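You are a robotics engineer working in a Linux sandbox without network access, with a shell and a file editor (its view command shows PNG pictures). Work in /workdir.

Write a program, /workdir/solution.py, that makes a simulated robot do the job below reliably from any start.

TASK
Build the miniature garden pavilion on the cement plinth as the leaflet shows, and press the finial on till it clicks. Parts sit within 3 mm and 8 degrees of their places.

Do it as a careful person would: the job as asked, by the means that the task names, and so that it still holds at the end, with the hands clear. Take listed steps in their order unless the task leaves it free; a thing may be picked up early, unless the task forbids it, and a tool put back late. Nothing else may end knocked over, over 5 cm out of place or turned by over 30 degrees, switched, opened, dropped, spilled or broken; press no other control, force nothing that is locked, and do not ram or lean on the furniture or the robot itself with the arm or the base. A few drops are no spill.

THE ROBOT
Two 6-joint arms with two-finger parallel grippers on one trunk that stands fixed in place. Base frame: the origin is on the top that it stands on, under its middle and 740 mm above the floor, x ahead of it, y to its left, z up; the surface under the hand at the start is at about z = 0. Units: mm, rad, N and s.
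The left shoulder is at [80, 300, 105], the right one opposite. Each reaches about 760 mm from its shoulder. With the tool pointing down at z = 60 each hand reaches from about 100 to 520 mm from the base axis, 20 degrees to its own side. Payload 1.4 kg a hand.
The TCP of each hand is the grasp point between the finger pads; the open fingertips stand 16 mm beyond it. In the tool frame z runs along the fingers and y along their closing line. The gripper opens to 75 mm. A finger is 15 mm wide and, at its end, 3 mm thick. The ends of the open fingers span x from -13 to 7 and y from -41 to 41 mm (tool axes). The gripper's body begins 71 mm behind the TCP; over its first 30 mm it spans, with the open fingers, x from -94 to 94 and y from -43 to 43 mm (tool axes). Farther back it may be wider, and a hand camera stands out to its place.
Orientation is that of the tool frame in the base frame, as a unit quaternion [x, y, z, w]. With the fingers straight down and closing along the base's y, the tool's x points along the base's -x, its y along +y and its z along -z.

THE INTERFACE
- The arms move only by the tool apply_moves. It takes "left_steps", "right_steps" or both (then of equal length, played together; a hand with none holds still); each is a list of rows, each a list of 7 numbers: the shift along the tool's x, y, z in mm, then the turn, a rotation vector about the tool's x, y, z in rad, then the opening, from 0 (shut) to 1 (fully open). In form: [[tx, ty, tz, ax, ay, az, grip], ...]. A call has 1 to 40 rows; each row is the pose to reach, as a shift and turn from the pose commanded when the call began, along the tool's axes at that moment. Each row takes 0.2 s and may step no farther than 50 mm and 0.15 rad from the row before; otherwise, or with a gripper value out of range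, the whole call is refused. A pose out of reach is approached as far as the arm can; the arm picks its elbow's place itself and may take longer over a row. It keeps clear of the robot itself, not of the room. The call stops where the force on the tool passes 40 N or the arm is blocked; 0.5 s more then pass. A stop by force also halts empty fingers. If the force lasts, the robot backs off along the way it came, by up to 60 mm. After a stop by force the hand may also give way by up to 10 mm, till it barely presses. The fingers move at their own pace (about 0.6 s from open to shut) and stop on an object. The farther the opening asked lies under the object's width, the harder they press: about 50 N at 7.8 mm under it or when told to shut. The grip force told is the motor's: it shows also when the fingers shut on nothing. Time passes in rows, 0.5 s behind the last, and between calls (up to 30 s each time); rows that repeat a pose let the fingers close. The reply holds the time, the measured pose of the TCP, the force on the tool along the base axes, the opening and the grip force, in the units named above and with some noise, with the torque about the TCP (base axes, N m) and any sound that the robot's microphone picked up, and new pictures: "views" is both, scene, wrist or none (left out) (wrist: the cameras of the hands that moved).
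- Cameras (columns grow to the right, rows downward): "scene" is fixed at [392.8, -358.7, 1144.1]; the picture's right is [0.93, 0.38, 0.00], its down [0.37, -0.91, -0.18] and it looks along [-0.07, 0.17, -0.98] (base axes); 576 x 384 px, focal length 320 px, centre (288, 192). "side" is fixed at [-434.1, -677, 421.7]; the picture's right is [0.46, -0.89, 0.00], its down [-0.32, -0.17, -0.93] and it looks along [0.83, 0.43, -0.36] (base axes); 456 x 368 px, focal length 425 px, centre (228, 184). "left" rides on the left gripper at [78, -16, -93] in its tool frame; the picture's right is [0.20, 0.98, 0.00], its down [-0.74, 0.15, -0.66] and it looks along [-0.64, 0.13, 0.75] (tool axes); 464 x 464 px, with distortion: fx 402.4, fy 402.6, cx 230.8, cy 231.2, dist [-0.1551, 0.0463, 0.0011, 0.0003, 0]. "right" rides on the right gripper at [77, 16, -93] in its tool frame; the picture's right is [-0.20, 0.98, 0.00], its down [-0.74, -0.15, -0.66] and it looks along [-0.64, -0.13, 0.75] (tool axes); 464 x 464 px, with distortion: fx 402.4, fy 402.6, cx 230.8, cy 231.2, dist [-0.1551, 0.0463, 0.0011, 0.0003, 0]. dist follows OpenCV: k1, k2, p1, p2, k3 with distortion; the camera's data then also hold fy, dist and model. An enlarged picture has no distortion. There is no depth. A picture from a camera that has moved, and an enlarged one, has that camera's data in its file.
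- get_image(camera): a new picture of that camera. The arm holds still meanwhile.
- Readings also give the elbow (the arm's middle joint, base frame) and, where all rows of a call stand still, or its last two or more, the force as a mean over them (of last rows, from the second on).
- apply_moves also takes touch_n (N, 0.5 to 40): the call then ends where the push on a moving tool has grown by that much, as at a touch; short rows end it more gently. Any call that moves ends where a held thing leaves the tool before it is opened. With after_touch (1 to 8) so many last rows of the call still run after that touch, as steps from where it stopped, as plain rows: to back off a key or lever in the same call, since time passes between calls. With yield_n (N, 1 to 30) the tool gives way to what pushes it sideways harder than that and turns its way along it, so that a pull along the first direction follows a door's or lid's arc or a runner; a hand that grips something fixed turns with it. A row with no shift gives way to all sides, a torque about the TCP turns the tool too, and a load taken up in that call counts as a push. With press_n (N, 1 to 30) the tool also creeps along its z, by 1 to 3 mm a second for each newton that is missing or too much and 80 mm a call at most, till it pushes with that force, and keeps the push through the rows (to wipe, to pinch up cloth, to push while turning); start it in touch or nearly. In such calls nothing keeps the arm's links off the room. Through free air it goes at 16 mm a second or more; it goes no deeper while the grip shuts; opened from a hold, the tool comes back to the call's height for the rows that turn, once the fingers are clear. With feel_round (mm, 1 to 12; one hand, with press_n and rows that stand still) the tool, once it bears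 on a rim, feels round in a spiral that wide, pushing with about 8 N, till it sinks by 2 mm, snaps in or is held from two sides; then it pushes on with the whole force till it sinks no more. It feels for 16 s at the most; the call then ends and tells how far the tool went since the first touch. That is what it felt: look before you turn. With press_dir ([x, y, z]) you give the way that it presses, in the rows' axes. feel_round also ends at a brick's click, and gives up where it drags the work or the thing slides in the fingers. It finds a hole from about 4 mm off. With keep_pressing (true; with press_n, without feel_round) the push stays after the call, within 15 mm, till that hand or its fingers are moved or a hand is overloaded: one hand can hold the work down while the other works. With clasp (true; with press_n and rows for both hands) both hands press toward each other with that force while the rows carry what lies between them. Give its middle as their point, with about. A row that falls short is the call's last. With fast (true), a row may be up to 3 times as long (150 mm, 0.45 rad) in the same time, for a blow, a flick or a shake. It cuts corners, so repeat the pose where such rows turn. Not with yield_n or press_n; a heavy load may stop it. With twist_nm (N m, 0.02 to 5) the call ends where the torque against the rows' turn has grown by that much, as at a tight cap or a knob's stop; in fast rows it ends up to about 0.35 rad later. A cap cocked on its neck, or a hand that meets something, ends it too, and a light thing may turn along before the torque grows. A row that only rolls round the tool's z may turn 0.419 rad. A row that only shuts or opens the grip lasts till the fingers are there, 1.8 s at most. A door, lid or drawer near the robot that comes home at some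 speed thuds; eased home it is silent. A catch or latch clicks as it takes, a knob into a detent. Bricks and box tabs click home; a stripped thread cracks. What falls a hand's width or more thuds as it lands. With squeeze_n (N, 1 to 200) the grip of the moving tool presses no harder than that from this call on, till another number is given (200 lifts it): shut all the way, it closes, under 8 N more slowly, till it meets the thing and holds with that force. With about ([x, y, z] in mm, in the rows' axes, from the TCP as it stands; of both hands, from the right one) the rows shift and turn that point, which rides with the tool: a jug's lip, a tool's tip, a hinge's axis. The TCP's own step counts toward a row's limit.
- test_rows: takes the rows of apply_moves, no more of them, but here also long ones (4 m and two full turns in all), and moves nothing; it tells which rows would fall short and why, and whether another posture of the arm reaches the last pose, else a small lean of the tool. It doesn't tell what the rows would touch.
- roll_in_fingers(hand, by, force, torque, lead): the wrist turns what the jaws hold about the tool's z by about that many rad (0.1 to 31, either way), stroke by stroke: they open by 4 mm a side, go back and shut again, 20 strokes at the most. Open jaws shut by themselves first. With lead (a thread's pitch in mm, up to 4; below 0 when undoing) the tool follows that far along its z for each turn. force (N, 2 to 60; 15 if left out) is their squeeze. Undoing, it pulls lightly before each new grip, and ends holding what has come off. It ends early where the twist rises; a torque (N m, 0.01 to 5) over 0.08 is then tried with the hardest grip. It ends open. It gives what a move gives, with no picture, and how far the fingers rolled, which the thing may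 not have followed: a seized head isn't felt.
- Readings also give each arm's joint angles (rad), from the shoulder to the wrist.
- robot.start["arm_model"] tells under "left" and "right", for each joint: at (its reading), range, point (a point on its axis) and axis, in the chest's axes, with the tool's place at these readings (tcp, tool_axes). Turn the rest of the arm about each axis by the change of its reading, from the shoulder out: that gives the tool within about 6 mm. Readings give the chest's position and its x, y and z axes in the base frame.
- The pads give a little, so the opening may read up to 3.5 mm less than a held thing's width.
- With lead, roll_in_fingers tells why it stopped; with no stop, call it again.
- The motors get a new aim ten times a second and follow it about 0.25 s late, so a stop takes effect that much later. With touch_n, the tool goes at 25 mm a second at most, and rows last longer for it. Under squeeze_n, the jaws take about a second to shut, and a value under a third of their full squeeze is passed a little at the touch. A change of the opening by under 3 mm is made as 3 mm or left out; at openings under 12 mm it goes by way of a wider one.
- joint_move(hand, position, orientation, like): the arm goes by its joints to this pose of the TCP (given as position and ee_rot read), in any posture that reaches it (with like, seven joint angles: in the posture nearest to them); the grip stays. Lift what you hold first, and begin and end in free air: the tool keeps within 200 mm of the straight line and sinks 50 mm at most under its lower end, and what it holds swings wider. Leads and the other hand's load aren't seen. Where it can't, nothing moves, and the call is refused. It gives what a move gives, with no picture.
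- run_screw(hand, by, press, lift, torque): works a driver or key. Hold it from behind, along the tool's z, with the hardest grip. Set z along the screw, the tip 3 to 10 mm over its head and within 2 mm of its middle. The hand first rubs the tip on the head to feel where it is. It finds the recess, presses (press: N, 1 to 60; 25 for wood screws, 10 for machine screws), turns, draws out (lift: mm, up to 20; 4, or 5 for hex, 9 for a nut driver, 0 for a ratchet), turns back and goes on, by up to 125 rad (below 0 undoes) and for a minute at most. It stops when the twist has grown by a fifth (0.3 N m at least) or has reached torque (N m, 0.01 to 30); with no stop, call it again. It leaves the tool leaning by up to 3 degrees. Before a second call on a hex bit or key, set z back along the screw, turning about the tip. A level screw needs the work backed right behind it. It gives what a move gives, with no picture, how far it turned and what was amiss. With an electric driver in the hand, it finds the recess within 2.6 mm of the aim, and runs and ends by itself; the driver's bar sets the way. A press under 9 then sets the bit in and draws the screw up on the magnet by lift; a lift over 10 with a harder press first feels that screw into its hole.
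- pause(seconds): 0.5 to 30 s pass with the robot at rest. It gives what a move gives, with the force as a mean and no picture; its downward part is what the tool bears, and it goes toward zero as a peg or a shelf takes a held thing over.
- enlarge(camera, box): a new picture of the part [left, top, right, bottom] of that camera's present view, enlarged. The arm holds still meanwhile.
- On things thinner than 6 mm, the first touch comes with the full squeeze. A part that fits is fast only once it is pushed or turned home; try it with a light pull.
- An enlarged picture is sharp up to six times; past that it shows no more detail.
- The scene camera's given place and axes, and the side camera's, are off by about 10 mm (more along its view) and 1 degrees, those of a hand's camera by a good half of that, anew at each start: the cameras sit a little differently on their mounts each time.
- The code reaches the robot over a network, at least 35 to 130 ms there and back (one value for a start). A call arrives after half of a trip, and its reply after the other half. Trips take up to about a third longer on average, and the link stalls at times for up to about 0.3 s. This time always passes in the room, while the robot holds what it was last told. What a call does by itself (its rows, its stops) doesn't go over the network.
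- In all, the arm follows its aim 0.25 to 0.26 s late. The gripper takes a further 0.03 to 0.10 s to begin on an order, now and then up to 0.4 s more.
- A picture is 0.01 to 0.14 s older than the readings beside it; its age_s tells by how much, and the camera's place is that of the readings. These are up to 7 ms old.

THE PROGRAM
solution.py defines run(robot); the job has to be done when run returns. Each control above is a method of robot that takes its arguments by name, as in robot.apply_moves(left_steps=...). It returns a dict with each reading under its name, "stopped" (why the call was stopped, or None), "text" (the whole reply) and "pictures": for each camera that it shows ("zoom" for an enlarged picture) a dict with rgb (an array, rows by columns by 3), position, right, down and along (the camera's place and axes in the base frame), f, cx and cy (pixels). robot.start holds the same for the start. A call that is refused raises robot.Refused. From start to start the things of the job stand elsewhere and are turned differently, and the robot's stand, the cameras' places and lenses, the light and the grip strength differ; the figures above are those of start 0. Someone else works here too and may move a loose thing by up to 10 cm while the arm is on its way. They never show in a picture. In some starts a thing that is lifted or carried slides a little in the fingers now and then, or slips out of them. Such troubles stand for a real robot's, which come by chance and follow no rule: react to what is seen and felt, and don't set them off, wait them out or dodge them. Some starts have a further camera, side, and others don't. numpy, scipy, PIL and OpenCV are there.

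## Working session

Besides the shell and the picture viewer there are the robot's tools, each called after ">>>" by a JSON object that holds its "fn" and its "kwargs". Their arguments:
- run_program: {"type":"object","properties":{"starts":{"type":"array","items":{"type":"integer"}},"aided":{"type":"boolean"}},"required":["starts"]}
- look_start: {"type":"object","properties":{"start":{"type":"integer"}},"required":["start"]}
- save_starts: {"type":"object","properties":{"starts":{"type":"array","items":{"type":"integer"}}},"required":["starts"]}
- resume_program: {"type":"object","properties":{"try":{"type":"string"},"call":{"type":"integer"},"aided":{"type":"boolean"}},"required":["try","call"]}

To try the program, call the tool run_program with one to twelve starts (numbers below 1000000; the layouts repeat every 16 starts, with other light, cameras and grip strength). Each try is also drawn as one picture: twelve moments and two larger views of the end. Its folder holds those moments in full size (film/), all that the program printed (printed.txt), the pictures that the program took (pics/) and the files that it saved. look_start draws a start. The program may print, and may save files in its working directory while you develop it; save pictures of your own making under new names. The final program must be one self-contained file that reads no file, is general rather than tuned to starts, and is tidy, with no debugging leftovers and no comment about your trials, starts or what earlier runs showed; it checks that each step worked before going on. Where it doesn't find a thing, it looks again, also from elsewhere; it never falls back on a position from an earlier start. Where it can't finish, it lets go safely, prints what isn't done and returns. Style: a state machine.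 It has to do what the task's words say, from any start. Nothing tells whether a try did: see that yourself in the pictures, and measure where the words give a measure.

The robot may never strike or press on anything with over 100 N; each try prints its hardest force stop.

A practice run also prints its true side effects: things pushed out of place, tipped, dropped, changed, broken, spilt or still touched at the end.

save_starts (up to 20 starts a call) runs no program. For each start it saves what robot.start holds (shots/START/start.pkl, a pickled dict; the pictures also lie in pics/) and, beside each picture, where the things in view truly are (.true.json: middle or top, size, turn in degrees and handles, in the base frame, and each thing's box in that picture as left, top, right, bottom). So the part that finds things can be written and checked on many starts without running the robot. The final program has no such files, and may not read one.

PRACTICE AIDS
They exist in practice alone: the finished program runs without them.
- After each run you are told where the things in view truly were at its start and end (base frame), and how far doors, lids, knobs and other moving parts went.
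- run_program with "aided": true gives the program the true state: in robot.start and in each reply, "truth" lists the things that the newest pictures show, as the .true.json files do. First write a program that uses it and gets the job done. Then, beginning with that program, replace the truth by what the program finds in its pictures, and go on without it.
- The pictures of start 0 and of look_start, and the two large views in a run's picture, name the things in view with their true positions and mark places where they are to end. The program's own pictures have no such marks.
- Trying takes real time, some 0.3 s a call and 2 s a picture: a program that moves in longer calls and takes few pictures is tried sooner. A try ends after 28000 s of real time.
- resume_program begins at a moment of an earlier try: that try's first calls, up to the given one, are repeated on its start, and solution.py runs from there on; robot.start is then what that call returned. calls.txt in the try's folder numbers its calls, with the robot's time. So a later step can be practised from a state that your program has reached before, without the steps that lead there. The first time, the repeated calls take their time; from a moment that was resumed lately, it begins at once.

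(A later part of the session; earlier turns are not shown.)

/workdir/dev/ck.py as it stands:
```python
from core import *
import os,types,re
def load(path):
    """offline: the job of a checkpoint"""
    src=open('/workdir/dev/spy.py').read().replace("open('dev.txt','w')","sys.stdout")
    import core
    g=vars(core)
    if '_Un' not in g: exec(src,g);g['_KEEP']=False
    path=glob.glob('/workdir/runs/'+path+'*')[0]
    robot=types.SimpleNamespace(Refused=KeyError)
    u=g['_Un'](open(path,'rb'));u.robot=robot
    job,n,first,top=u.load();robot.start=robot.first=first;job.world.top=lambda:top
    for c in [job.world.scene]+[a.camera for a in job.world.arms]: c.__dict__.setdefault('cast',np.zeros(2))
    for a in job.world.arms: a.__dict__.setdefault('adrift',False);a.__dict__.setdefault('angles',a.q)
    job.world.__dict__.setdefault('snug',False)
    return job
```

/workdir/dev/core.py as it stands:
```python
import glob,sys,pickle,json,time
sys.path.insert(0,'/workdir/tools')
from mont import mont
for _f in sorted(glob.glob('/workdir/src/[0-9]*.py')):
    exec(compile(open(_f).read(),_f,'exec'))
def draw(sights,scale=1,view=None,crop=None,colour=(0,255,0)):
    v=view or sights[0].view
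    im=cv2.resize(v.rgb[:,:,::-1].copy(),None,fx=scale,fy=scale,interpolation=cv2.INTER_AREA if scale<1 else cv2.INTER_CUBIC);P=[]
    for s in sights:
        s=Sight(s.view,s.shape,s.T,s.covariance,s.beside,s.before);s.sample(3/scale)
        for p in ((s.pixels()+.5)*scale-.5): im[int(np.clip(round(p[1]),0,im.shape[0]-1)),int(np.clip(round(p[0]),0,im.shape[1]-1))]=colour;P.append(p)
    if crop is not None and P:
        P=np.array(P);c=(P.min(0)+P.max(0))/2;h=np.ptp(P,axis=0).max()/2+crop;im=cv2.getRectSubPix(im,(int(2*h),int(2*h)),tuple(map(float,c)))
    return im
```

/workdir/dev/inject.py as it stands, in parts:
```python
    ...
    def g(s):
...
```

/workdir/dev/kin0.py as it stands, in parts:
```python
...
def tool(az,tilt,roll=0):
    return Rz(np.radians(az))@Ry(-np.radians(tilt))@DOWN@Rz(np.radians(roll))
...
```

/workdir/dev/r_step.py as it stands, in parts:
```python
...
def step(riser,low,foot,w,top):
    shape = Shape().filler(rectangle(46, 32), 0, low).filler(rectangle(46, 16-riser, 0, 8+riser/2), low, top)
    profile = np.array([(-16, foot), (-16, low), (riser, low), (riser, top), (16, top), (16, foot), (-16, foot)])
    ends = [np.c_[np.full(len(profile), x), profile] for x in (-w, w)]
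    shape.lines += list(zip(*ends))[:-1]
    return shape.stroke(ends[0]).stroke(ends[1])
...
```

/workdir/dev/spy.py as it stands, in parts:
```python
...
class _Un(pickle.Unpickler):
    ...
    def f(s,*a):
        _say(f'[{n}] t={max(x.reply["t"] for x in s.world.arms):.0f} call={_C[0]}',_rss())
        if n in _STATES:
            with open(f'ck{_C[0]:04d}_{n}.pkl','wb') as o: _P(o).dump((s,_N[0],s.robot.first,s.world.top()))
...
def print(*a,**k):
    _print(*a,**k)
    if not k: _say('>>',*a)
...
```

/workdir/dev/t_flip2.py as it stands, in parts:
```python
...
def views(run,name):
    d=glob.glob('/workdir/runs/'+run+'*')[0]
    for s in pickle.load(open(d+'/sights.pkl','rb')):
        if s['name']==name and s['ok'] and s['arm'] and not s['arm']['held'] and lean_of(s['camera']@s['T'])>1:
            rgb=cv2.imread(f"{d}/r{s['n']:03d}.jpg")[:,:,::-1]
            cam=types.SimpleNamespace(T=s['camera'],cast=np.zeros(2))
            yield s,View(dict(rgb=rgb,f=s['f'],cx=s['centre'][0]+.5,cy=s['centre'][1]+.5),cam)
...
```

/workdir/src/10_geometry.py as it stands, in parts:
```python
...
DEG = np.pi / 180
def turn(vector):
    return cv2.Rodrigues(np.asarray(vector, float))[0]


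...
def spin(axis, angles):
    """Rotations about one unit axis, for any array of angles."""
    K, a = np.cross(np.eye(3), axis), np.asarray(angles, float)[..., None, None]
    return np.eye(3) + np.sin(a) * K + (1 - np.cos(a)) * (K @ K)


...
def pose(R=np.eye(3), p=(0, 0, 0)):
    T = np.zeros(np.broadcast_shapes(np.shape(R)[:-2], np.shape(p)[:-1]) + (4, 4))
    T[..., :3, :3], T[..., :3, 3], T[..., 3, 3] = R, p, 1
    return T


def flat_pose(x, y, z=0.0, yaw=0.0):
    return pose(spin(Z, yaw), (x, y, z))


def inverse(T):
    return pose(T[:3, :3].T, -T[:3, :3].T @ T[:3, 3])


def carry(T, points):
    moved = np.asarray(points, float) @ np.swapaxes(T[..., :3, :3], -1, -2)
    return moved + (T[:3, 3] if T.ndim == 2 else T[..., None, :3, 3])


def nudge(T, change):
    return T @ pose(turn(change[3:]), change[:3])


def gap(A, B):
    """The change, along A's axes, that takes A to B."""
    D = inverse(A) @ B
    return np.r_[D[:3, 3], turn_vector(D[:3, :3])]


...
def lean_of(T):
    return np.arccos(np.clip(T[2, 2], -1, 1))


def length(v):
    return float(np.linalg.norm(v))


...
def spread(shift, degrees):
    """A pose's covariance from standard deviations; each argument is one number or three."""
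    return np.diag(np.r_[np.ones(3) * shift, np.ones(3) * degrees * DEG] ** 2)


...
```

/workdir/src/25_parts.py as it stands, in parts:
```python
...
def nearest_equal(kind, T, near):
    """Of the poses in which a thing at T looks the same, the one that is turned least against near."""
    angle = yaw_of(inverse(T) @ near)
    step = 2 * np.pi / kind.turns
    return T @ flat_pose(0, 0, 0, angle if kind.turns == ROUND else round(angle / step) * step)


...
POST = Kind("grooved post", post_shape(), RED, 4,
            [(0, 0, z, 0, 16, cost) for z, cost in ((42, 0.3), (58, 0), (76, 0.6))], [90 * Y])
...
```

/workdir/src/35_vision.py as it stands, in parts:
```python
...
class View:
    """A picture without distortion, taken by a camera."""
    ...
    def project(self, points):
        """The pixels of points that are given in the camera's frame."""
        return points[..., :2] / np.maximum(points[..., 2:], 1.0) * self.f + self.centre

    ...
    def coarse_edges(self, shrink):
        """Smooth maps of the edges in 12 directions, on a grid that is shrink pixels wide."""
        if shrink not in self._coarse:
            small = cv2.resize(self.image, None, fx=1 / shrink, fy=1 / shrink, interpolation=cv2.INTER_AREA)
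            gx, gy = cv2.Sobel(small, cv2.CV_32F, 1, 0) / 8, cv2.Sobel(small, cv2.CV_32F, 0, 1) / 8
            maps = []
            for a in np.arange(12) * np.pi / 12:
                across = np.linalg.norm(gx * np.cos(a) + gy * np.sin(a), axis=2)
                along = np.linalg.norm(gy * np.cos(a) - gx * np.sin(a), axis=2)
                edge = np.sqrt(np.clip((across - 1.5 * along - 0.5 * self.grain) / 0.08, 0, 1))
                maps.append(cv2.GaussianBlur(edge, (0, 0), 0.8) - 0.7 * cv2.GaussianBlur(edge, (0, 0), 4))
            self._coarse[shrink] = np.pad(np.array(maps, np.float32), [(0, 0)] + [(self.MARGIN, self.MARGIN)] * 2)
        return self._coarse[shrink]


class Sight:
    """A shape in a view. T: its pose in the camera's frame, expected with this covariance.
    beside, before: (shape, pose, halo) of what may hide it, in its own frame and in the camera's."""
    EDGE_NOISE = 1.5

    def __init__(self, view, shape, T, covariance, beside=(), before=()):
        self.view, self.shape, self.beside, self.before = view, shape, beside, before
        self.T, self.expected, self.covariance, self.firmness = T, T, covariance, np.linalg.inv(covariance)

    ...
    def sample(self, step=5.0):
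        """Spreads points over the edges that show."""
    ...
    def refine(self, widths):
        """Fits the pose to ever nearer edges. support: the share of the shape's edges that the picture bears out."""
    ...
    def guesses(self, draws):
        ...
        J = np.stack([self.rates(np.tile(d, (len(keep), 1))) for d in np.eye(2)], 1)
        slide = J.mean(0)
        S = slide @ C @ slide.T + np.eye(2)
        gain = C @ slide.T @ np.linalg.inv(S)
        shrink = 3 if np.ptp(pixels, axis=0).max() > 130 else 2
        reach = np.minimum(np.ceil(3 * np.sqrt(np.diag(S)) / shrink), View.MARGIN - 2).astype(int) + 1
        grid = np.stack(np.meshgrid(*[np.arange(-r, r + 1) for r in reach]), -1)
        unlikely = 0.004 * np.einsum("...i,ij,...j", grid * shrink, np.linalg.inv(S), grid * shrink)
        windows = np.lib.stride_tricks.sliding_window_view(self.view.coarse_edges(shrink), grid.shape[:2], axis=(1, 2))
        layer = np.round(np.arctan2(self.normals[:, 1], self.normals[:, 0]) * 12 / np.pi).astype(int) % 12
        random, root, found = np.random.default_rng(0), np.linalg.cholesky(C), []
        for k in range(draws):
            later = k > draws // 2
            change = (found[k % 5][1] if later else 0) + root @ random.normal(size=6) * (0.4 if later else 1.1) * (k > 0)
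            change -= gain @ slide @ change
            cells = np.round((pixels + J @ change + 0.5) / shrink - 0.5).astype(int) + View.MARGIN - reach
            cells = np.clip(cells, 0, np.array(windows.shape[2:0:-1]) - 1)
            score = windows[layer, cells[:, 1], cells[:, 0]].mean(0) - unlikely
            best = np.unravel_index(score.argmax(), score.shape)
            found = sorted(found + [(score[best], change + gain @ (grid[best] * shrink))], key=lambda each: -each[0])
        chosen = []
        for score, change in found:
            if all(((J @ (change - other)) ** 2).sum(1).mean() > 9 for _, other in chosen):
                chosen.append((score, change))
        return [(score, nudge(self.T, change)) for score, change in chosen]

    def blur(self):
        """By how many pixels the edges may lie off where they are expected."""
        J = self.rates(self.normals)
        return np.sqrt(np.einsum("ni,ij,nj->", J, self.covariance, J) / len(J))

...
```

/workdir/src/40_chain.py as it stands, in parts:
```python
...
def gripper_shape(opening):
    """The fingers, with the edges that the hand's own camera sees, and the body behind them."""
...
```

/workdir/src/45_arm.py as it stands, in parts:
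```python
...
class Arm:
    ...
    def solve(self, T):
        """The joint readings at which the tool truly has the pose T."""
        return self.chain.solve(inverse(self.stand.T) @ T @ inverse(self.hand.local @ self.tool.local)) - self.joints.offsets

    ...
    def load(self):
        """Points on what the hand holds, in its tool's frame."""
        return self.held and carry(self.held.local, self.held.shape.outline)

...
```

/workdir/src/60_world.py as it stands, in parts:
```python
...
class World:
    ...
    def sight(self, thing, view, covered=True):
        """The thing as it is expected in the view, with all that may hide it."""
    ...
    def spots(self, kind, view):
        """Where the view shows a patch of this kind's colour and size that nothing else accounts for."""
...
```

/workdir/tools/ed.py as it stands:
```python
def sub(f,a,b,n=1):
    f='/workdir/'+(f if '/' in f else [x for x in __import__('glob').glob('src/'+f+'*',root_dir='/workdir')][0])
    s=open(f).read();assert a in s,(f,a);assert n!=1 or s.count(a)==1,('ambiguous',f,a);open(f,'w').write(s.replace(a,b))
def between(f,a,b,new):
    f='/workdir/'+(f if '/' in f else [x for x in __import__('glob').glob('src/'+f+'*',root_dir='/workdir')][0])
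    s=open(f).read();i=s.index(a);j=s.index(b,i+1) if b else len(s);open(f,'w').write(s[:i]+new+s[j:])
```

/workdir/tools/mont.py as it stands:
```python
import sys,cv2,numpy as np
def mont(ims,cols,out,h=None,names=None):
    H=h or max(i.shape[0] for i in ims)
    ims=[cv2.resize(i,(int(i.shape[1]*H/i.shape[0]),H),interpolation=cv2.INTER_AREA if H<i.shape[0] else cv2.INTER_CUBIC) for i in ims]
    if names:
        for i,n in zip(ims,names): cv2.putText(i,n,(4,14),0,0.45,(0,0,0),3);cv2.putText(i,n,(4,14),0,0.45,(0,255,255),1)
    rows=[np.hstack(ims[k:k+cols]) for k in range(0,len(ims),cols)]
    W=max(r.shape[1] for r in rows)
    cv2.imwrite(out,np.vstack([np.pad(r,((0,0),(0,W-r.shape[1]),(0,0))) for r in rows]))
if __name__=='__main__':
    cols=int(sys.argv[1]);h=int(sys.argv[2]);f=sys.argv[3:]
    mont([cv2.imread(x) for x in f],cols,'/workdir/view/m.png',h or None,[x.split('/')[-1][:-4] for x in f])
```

```bash
cd /workdir; cat > src/65_search.py <<'EOF'


# ----------------------------------------------------------------------------
# A fallen part may lie or lean in any way, which only several views together can tell.
# ----------------------------------------------------------------------------

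class Search:
    """shots: each view, with the room's pose in its camera and all that may hide the part there."""
    SPAN, DRAWS = 33, 240

    def __init__(self, world, part):
        self.world, self.part, self.shots, self.spots = world, part, [], []

    def add(self, view):
        world, back = self.world, inverse(view.camera.T)
        covers = [(thing.shape, back @ thing.T, -0.12) for thing in world.things if thing.known]
        covers += [(gripper_shape(round(arm.gap)), back @ arm.tool.T, 0.8) for arm in world.arms if view.camera is arm.camera]
        self.shots.append((view, back, covers))
        self.spots += list(world.spots(self.part.kind, view)[:3])

    def sights(self, T, covariance, covered=True):
        return [Sight(view, self.part.shape, back @ T, covariance, before=covers * covered) for view, back, covers in self.shots]

    def guesses(self, spot):
        """Poses around a spot that suit all views. It draws the turns, later near the best ones, and tries each everywhere."""
        shape, random, found = self.part.shape, np.random.default_rng(0), []
        steps = np.arange(-self.SPAN, self.SPAN + 1, 3)
        grid = np.stack(np.meshgrid(steps, steps, steps, indexing="ij"), -1).reshape(len(steps), -1, 3) + spot
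        pixels = [view.project(carry(back, grid)).astype(np.float32) for view, back, _ in self.shots]
        ground = self.world.ground(grid)
        unlikely = (grid[..., 2] < ground) + 0.0
        for k in range(self.DRAWS):
            if k < self.DRAWS * 0.6:
                rest = self.part.kind.rests[random.integers(len(self.part.kind.rests))]
                T = flat_pose(0, 0, 0, random.uniform(0, 2 * np.pi)) @ rest if k % 8 else self.part.T
                R, middle = turn(random.normal(size=3) * random.choice([0, 8, 25]) * DEG) @ T[:3, :3], spot
            else:
                _, R, middle = found[int(random.exponential(4)) % len(found)]
                R = turn(random.normal(size=3) * 5 * DEG) @ R
            sights = self.sights(pose(R, middle - R @ shape.middle), np.eye(6), False)
            score = np.mean([sight.slides(each, self.part.kind.colour) for sight, each in zip(sights, pixels)], 0) - unlikely
            found = sorted(found + [(score.max(), R, grid.reshape(-1, 3)[score.argmax()])], key=lambda each: -each[0])
        return [(score, pose(R, middle - R @ shape.middle)) for score, R, middle in found]
EOF
cat > dev/t_hunt.py <<'EOF'
from ck import *
import core,types
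C=pickle.load(open('/workdir/dev/cases.pkl','rb'))
def setup(k,which='views'):
    c=C[k];job=load(c['ck']);w=job.world;part=job.errand.part;arm=job.errand.arm
    arm.reply[arm.side+'_finger_gap']=75.0
    S=Search(w,part)
    for s in c[which]:
        im=cv2.imread(f'{c["dir"]}/r{s["n"]:03d}.jpg')
        arm.camera.local=inverse(arm.camera.parent.T)@s['camera'] if False else arm.camera.local
        keep=arm.tool.local;arm.tool.local=inverse(arm.tool.parent.T)@s['camera']@inverse(arm.camera.local) if arm.camera.parent is arm.tool else None
        v=View(dict(rgb=im[:,:,::-1],f=s['f'],cx=s['centre'][0]+.5,cy=s['centre'][1]+.5),arm.camera)
        S.add(v)
    return c,job,part,S
if __name__=='__main__':
    c,job,part,S=setup(47)
    arm=job.errand.arm;print(arm.camera.parent is arm.tool,type(arm.tool),arm.tool.parent,arm.camera.T-c['views'][-1]['camera'],arm.gap,part.middle,S.spots)
EOF
cd dev; sed -n 1,60p ../src/45_arm.py; python3 t_hunt.py
```

```text
# ----------------------------------------------------------------------------
# Driving an arm whose joints are soft, stick, and stand off their readings.
# ----------------------------------------------------------------------------

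class Trouble(Exception):
    """A step did not go as it should."""


class Joints(Frame):
    """The tool's pose as the joints give it. What is learnt is how far each joint stands from its reading:
    by a fixed angle, by its give under load, and by its backlash."""
    USUAL = np.array([[0, 0, 0, 0, 0, 0], [0, 0.04, 0.04, 0.4, 0.4, 0.4], [-0.12, -0.06, -0.06, -0.06, -0.06, -0.06]]) * DEG
    DOUBT = np.array([[1, 1.5, 1.5, 2, 2, 2], [0, 0.05, 0.05, 0.25, 0.25, 0.25], [0.12, 0.08, 0.08, 0.1, 0.1, 0.1]]) * DEG

    def __init__(self, belief, parent, chain):
        super().__init__(belief, parent, np.eye(4), np.diag(self.DOUBT.ravel() ** 2))
        self.chain, self.terms = chain, self.USUAL
        self.read(*np.zeros((3, 6)))

    def read(self, q, drive, push):
        """drive: which way each motor pulls, from -1 to 1; push: its torque beyond weight and friction, in N m."""
        self.q, self.push, self.causes = q, push, np.array([np.ones(6), self.chain.weight(q) - push, drive])
        self.change(np.zeros(self.terms.size))

    def change(self, by):
        self.terms = self.terms + by.reshape(self.terms.shape)
        self.offsets = (self.terms * self.causes).sum(0)
        self.local = self.chain.forward(self.q + self.offsets)

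    def own_rates(self):
        J = adjoint(pose(self.local[:3, :3].T)) @ self.chain.jacobian(self.q + self.offsets)
        return np.hstack([J * cause for cause in self.causes])


class Arm:
    HOME = np.array([0, -56, 140, -52, 90, 0]) * DEG
    FRICTION = np.array([0.35, 0.85, 1.2, 0.8, 0.7, 0.5]) * DEG
    STIFFNESS = np.array([100, 85, 85, 15, 15, 15]) * 1000.0
    FOLD = np.array([0, 0, 1, 1, 0, 0]) * DEG
    SLACK = spread(0.5, 0.12)

    def __init__(self, robot, belief, side, sounds):
        self.robot, self.side, self.camera_side = robot, side, 1 if side == "right" else -1
        self.chain = Chain(robot.start, side)
        about_base = adjoint(pose(p=self.chain.base))
        self.stand = Frame(belief, None, np.eye(4), about_base @ spread((1, 1, 2), (0.9, 0.9, 0.3)) @ about_base.T)
        self.joints = Joints(belief, self.stand, self.chain)
        self.hand = Frame(belief, self.joints, np.eye(4), spread(2, 0.5))
        self.tool = Frame(belief, self.hand, np.eye(4), self.SLACK)
        self.aim, self.opening, self.held = np.array(robot.start[side + "_joint angles"])[JOINTS], FULL_GAP, None
        self.skew, self.sounds, self.adrift = np.zeros(3), sounds, False
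        self.note(robot.start)
        self.forget_lag()
        self.told_mount = inverse(self.chain.forward(self.q)) @ told_pose(robot.start["pictures"][side])
        self.camera = Camera(belief, self.tool, self.told_mount, spread((2.5, 3.5, 7), 0.3), robot.start["pictures"][side])

    @property
    def q(self):
True <class 'core.Frame'> <core.Frame object at 0x7f002f0a75c0> [[-2.72004641e-15 -1.66533454e-16  1.88737914e-15 -7.95807864e-13]
 [ 4.32986980e-15  8.32667268e-17  5.55111512e-16 -3.97903932e-13]
 [ 6.10622664e-16 -1.11022302e-16 -7.77156117e-16  3.41060513e-13]
 [ 0.00000000e+00  0.00000000e+00  0.00000000e+00  0.00000000e+00]] 0.0 [ 433.69655799 -182.84428389   62.04481409] [array([ 700.05617228, -391.3332904 ,   15.        ]), array([697.03124976, -91.86596095,  15.        ]), array([700.05617228, -16.24289796,  15.        ]), array([700.05617228, -13.21797544,  15.        ]), array([ 648.63248945, -699.8753874 ,   15.        ]), array([ 697.03124976, -297.56069229,   15.        ]), array([ 657.707257  , -488.13081102,   15.        ]), array([703.0810948 , -79.76627087,  15.        ]), array([ 703.0810948 , -291.51084725,   15.        ]), array([ 697.03124976, -330.83484   ,   15.        ]), array([697.03124976, -19.26782048,  15.        ]), array([697.03124976, -94.89088347,  15.        ])]
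```

```bash
cd /workdir; PYTHONPATH=tools python3 - <<'EOF'
from ed import *
sub('35','''        return self._coarse[shrink]

''','''        return self._coarse[shrink]

    def match(self, pixels, normals, shrink, reach):
        """How well edges lie on the picture's after each shift of up to reach cells, which are shrink pixels wide."""
        windows = np.lib.stride_tricks.sliding_window_view(self.coarse_edges(shrink), 2 * reach[::-1] + 1, axis=(1, 2))
        layer = np.round(np.arctan2(normals[:, 1], normals[:, 0]) * 12 / np.pi).astype(int) % 12
        cells = np.round((pixels + 0.5) / shrink - 0.5).astype(int) + self.MARGIN - reach
        cells = np.clip(cells, 0, np.array(windows.shape[2:0:-1]) - 1)
        return windows[layer, cells[:, 1], cells[:, 0]].mean(0)

''')
sub('35','''        windows = np.lib.stride_tricks.sliding_window_view(self.view.coarse_edges(shrink), grid.shape[:2], axis=(1, 2))
        layer = np.round(np.arctan2(self.normals[:, 1], self.normals[:, 0]) * 12 / np.pi).astype(int) % 12
''','')
sub('35','''            cells = np.round((pixels + J @ change + 0.5) / shrink - 0.5).astype(int) + View.MARGIN - reach
            cells = np.clip(cells, 0, np.array(windows.shape[2:0:-1]) - 1)
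            score = windows[layer, cells[:, 1], cells[:, 0]].mean(0) - unlikely
''','''            score = self.view.match(pixels + J @ change, self.normals, shrink, reach) - unlikely
''')
sub('35','''    def blur(self):''','''    def slides(self, pixels):
        """How well the shape's edges would lie on the picture's with its middle at each of these pixels."""
        middle = carry(self.T, self.shape.middle)
        size = self.shape.radius * self.view.f / max(middle[2], 100)
        if self.sample(max(size / 8, 4)) < 8:
            return np.zeros(pixels.shape[:-1])
        shrink = int(np.clip(size / 14, 2, 6))
        reach = np.full(2, 80 // shrink)
        scores = self.view.match(self.pixels(), self.normals, shrink, reach)
        return cv2.remap(scores, ((pixels - self.view.project(middle)) / shrink + reach).astype(np.float32), None, cv2.INTER_LINEAR)

    def blur(self):''')
sub('65','sight.slides(each, self.part.kind.colour)','sight.slides(each)')
EOF
cat >> src/65_search.py <<'EOF'

    def fit(self, T):
        """Fits a pose to all views together; returns how much speaks for it, its merit, and the pose."""
        for width, shift, degrees in (4, 2, 5), (3, 1.5, 3), (2.2, 1, 2), (1.5, 1, 1), (1.2, 0.7, 0.5):
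            sights = self.sights(T, spread(shift, degrees))
            information, pull = np.linalg.inv(spread(4, 10)), np.zeros(6)
            for sight in sights:
                sight.refine((width,))
                information, pull = information + sight.information, pull + sight.pull + sight.information @ gap(sight.expected, sight.T)
            T = nudge(T, np.linalg.solve(information, pull))
        evidence, count = sum(sight.evidence for sight in sights), sum(len(sight.points) for sight in sights)
        return evidence, evidence / max(count, 60) + 0.15, T
EOF
cat > dev/t_hunt.py <<'EOF'
from ck import *
import core,types
C=pickle.load(open('/workdir/dev/cases.pkl','rb'))
def setup(k,which='views'):
    c=C[k];job=load(c['ck']);w=job.world;part=job.errand.part;arm=job.errand.arm
    type(arm).gap=property(lambda a:75.0)
    S=Search(w,part)
    for s in c[which]:
        im=cv2.imread(f'{c["dir"]}/r{s["n"]:03d}.jpg')
        arm.tool.local=inverse(arm.tool.parent.T)@s['camera']@inverse(arm.camera.local)
        S.add(View(dict(rgb=im[:,:,::-1],f=s['f'],cx=s['centre'][0]+.5,cy=s['centre'][1]+.5),arm.camera))
    return c,job,part,S
def show(S,T):
    ims=[]
    for s in S.sights(T,np.eye(6)):
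        im=draw([s],2);c=(s.view.project(carry(s.T,s.shape.middle))+.5)*2;h=int(2*(s.shape.radius*1.1+15)*s.view.f/max(carry(s.T,s.shape.middle)[2],100))
        ims.append(cv2.resize(cv2.getRectSubPix(im,(2*h,2*h),tuple(map(float,np.clip(c,0,927)))),(200,200),interpolation=cv2.INTER_AREA))
    return ims
def err(part,T,truth):
    if truth is None: return ''
    E=nearest_equal(part.kind,T,truth);return f'err {length(carry(E,part.shape.middle)-carry(truth,part.shape.middle)):.0f} mm {length(gap(E,truth)[3:])/DEG:.0f} deg'
if __name__=='__main__':
    ims=[]
    for k in map(int,sys.argv[1:]):
        c,job,part,S=setup(k)
        spot=part.middle if c['truth'] is None or part.kind is POST and k not in(19,32) else carry(c['truth'],part.shape.middle)+[15,-15,8]
        if k==47: spot=np.array([430,-215,45.])
        if k==34: spot=np.array([275,-400,40.])
        t=time.time();G=S.guesses(spot);t1=time.time()
        F=[S.fit(T) for _,T in G[:8]]
        print(k,c['name'],f'{t1-t:.1f}s {time.time()-t1:.1f}s',spot.round(),[f'{g[0]:.2f}>{f[0]:.0f}/{f[1]:.2f}' for g,f in zip(G,F)])
        b=max(F,key=lambda f:f[0]);print('    ',carry(b[2],part.shape.middle).round(),round(lean_of(b[2])/DEG),err(part,b[2],c['truth']))
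        ims+=show(S,b[2])
    mont(ims,8,'/workdir/view/m.png')
EOF
cd dev; python3 t_hunt.py 47 43 42 34 32 33 35 30 22 0 12 41
```

```text
47 miniature table 1.3s 0.4s [ 430. -215.   45.] ['0.32>15/0.29', '0.31>13/0.28', '0.31>6/0.22', '0.31>7/0.22', '0.31>12/0.28', '0.31>18/0.31', '0.31>17/0.31', '0.31>12/0.26']
     [ 434. -246.   12.] 41 
43 grooved post 1.1s 0.7s [152. 130.  69.] ['0.31>53/0.36', '0.31>41/0.33', '0.31>41/0.35', '0.31>42/0.34', '0.31>50/0.37', '0.31>48/0.35', '0.31>51/0.35', '0.31>53/0.38']
     [164.  84.  46.] 21 
42 grooved post 1.2s 0.8s [162.  70.  69.] ['0.39>382/0.78', '0.38>192/0.47', '0.38>172/0.44', '0.38>172/0.44', '0.38>220/0.54', '0.38>169/0.43', '0.38>320/0.68', '0.38>180/0.45']
     [160.  79.  57.] 13 err 51 mm 13 deg
34 large roof 0.7s 0.6s [ 275. -400.   40.] ['0.25>-25/0.07', '0.22>-20/0.10', '0.22>-23/0.09', '0.22>-26/0.09', '0.20>-34/0.07', '0.20>-33/0.07', '0.20>-35/0.07', '0.20>-34/0.07']
     [ 308. -402.   20.] 13 
32 grooved post 1.0s 0.7s [214. -28.  46.] ['0.34>320/0.64', '0.34>338/0.66', '0.34>260/0.56', '0.34>335/0.66', '0.34>337/0.66', '0.33>337/0.66', '0.33>342/0.67', '0.33>211/0.48']
     [199. -14.  38.] 107 err 1 mm 1 deg
33 beam frame 0.8s 0.8s [ 453. -114.   31.] ['0.31>469/0.77', '0.30>469/0.77', '0.30>468/0.76', '0.30>469/0.77', '0.30>468/0.76', '0.30>97/0.27', '0.30>469/0.77', '0.30>128/0.30']
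     [439. -99.  23.] 14 err 1 mm 0 deg
35 miniature table 1.2s 0.4s [507. 165.  48.] ['0.34>107/0.74', '0.34>106/0.73', '0.34>107/0.75', '0.34>105/0.74', '0.33>105/0.74', '0.33>107/0.74', '0.33>107/0.75', '0.33>106/0.73']
     [492. 181.  41.] 66 err 0 mm 0 deg
30 miniature table 1.3s 0.4s [ 406. -217.   51.] ['0.40>93/0.63', '0.38>93/0.63', '0.38>91/0.62', '0.38>92/0.63', '0.38>92/0.63', '0.38>95/0.64', '0.38>91/0.62', '0.38>97/0.66']
     [ 389. -203.   43.] 77 err 2 mm 3 deg
22 large roof 0.8s 0.8s [ 207. -146.   65.] ['0.43>345/0.83', '0.43>349/0.83', '0.43>347/0.83', '0.42>348/0.83', '0.42>345/0.83', '0.42>349/0.83', '0.41>345/0.83', '0.41>348/0.83']
     [ 192. -132.   57.] 12 err 1 mm 0 deg
0 step block 1.2s 0.4s [ 311. -148.   35.] ['0.37>163/0.85', '0.36>161/0.84', '0.36>161/0.84', '0.36>162/0.85', '0.36>162/0.85', '0.36>162/0.85', '0.36>162/0.85', '0.36>162/0.85']
     [ 307. -148.   17.] 1 
12 miniature table 1.2s 0.4s [ 393. -218.   50.] ['0.25>7/0.20', '0.25>12/0.22', '0.25>13/0.23', '0.25>18/0.26', '0.25>13/0.23', '0.25>6/0.19', '0.25>18/0.27', '0.25>15/0.24']
     [ 400. -208.   37.] 43 
41 finial 1.5s 0.6s [ 278. -646.   15.] ['0.39>49/0.58', '0.38>48/0.57', '0.38>46/0.55', '0.38>47/0.57', '0.38>48/0.57', '0.38>51/0.60', '0.37>51/0.60', '0.37>50/0.59']
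     [ 263. -631.    7.] 94 err 1 mm 4 deg
```

View /workdir/view/m.png

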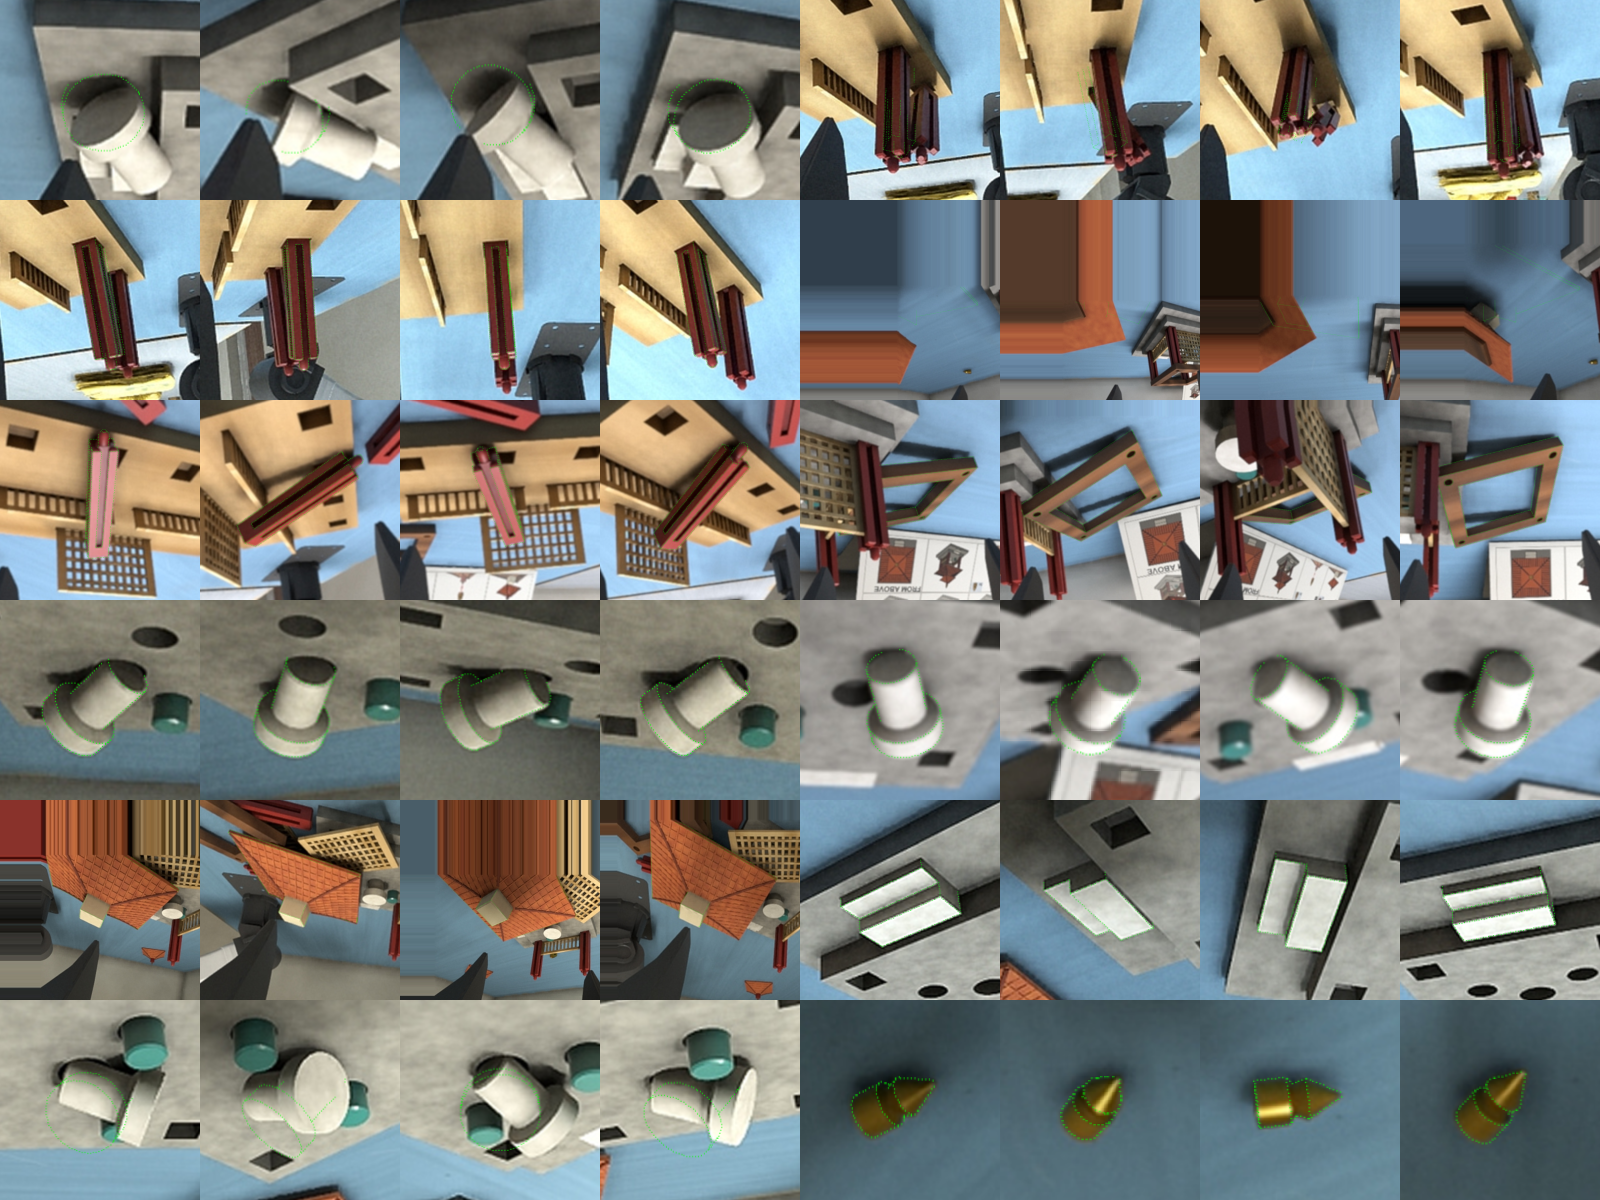

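```bash
cd /workdir; PYTHONPATH=tools python3 - <<'EOF'
from ed import *
between('65','    def guesses(self, spot):','    def fit(self, T):','''    def guesses(self, spot):
        """Poses around a spot that suit all views: many turns are tried everywhere, and the best are bettered step by step."""
        kind, random = self.part.kind, np.random.default_rng(0)
        steps = np.arange(-self.SPAN, self.SPAN + 1, 3)
        grid = np.stack(np.meshgrid(steps, steps, steps), -1).reshape(len(steps), -1, 3) + spot
        pixels, buried = [view.project(carry(back, grid)) for view, back, _ in self.shots], grid[..., 2] < self.world.ground(grid) + 2

        def placed(R, degrees, middle):
            R = turn(random.normal(size=3) * degrees * DEG) @ R
            sights = self.sights(pose(R, middle - R @ kind.shape.middle), np.eye(6), False)
            scores = sum(sight.slides(each) for sight, each in zip(sights, pixels)) - 9 * buried
            return scores.max(), R, grid.reshape(-1, 3)[scores.argmax()]

        turns = [spin(Z, random.uniform(0, 2 * np.pi)) @ rest[:3, :3] for rest in random.choice(kind.rests, self.DRAWS)]
        found = [placed(R, random.choice([0, 10, 35]), spot) for R in turns] + [placed(self.part.T[:3, :3], k / 2, spot) for k in range(30)]
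        for best in sorted(found, key=lambda each: -each[0])[:12]:
            for degrees in np.linspace(10, 2, 25):
                best = max(best, placed(best[1], degrees, best[2]), key=lambda each: each[0])
            yield best[0]/4,pose(best[1], best[2] - best[1] @ kind.shape.middle)

''')
sub('65','33, 240','33, 400')
EOF
cd dev; sed -i 's/G=S.guesses(spot)/G=list(S.guesses(spot))/; s/G\[:8\]/G/' t_hunt.py; sed -i "s/        if k==34: spot=.*/        if k==12: spot=np.array([370,-215,45.])/" t_hunt.py; python3 t_hunt.py 47 43 42 12 32 33 35 30 22 0 6 41; grep -A3 -i "end" ../runs/043_start120/printed.txt | head
```

```text
47 miniature table 3.8s 0.7s [ 430. -215.   45.] ['0.29>23/0.32', '0.29>18/0.29', '0.30>82/0.64', '0.25>13/0.25', '0.28>25/0.34', '0.25>40/0.40', '0.25>8/0.20', '0.29>78/0.61', '0.24>21/0.29', '0.28>79/0.62', '0.29>23/0.33', '0.28>19/0.31']
     [ 434. -234.   34.] 108 
43 grooved post 3.6s 1.0s [152. 130.  69.] ['0.32>80/0.46', '0.32>20/0.27', '0.30>39/0.32', '0.30>64/0.39', '0.30>91/0.45', '0.33>42/0.35', '0.31>45/0.34', '0.31>54/0.37', '0.30>53/0.37', '0.32>49/0.35', '0.31>47/0.38', '0.32>57/0.37']
     [147. 112.  35.] 20 
42 grooved post 3.0s 1.3s [162.  70.  69.] ['0.38>181/0.45', '0.38>226/0.50', '0.37>136/0.41', '0.38>200/0.50', '0.37>193/0.47', '0.38>323/0.70', '0.37>164/0.46', '0.38>170/0.44', '0.38>176/0.43', '0.38>221/0.55', '0.38>175/0.44', '0.37>286/0.63']
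     [161.  79.  56.] 10 err 52 mm 10 deg
12 miniature table 4.0s 0.8s [ 370. -215.   45.] ['0.33>109/0.76', '0.27>9/0.21', '0.27>17/0.25', '0.27>108/0.76', '0.33>108/0.76', '0.23>4/0.17', '0.28>20/0.27', '0.33>105/0.74', '0.27>8/0.20', '0.24>6/0.19', '0.25>19/0.27', '0.22>-1/0.15']
     [ 390. -207.   40.] 66 
32 grooved post 2.9s 1.0s [214. -28.  46.] ['0.34>337/0.66', '0.33>301/0.62', '0.32>143/0.42', '0.32>182/0.45', '0.32>192/0.45', '0.32>120/0.36', '0.34>217/0.48', '0.33>306/0.62', '0.34>164/0.41', '0.32>141/0.37', '0.33>126/0.35', '0.33>175/0.44']
     [199. -14.  38.] 107 err 1 mm 0 deg
33 beam frame 2.6s 1.2s [ 453. -114.   31.] ['0.30>469/0.77', '0.31>468/0.77', '0.29>116/0.34', '0.29>132/0.41', '0.30>235/0.45', '0.27>61/0.26', '0.27>65/0.24', '0.28>197/0.40', '0.26>133/0.32', '0.31>239/0.46', '0.29>461/0.76', '0.31>467/0.76']
     [439. -99.  23.] 14 err 1 mm 0 deg
35 miniature table 3.2s 0.6s [507. 165.  48.] ['0.33>104/0.72', '0.36>109/0.77', '0.27>24/0.34', '0.27>26/0.30', '0.26>16/0.27', '0.26>29/0.32', '0.26>24/0.31', '0.26>29/0.30', '0.27>27/0.32', '0.26>21/0.28', '0.34>108/0.76', '0.25>35/0.39']
     [492. 181.  41.] 66 err 0 mm 0 deg
30 miniature table 4.0s 0.9s [ 406. -217.   51.] ['0.38>92/0.63', '0.38>95/0.63', '0.38>94/0.63', '0.40>94/0.64', '0.38>95/0.65', '0.37>102/0.67', '0.30>28/0.35', '0.29>20/0.27', '0.38>97/0.66', '0.31>33/0.37', '0.30>23/0.30', '0.28>23/0.32']
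     [ 389. -203.   43.] 76 err 2 mm 3 deg
22 large roof 3.0s 1.0s [ 207. -146.   65.] ['0.42>346/0.84', '0.41>345/0.83', '0.41>348/0.83', '0.42>350/0.84', '0.39>345/0.83', '0.40>344/0.83', '0.41>346/0.83', '0.31>350/0.84', '0.40>347/0.83', '0.41>344/0.83', '0.28>93/0.36', '0.27>43/0.24']
     [ 192. -132.   57.] 12 err 1 mm 0 deg
0 step block 3.0s 0.7s [ 311. -148.   35.] ['0.36>162/0.85', '0.35>162/0.85', '0.36>163/0.85', '0.36>161/0.84', '0.37>162/0.85', '0.33>162/0.85', '0.35>162/0.85', '0.36>162/0.85', '0.35>162/0.85', '0.36>161/0.84', '0.36>162/0.85', '0.36>162/0.85']
     [ 307. -148.   17.] 1 
6 small roof 2.8s 0.8s [324.  85. 204.] ['0.28>24/0.23', '0.26>18/0.21', '0.28>22/0.22', '0.25>3/0.16', '0.28>35/0.26', '0.28>18/0.21', '0.26>20/0.22', '0.25>21/0.23', '0.27>21/0.22', '0.25>19/0.21', '0.29>36/0.26', '0.27>4/0.17']
     [298. 108. 181.] 34 
41 finial 2.9s 0.6s [ 278. -646.   15.] ['0.37>46/0.55', '0.38>47/0.56', '0.38>48/0.57', '0.37>24/0.37', '0.37>50/0.59', '0.37>50/0.59', '0.38>47/0.55', '0.38>45/0.54', '0.37>24/0.42', '0.38>47/0.56', '0.36>49/0.58', '0.38>47/0.55']
     [ 263. -631.    7.] 94 err 1 mm 4 deg
```

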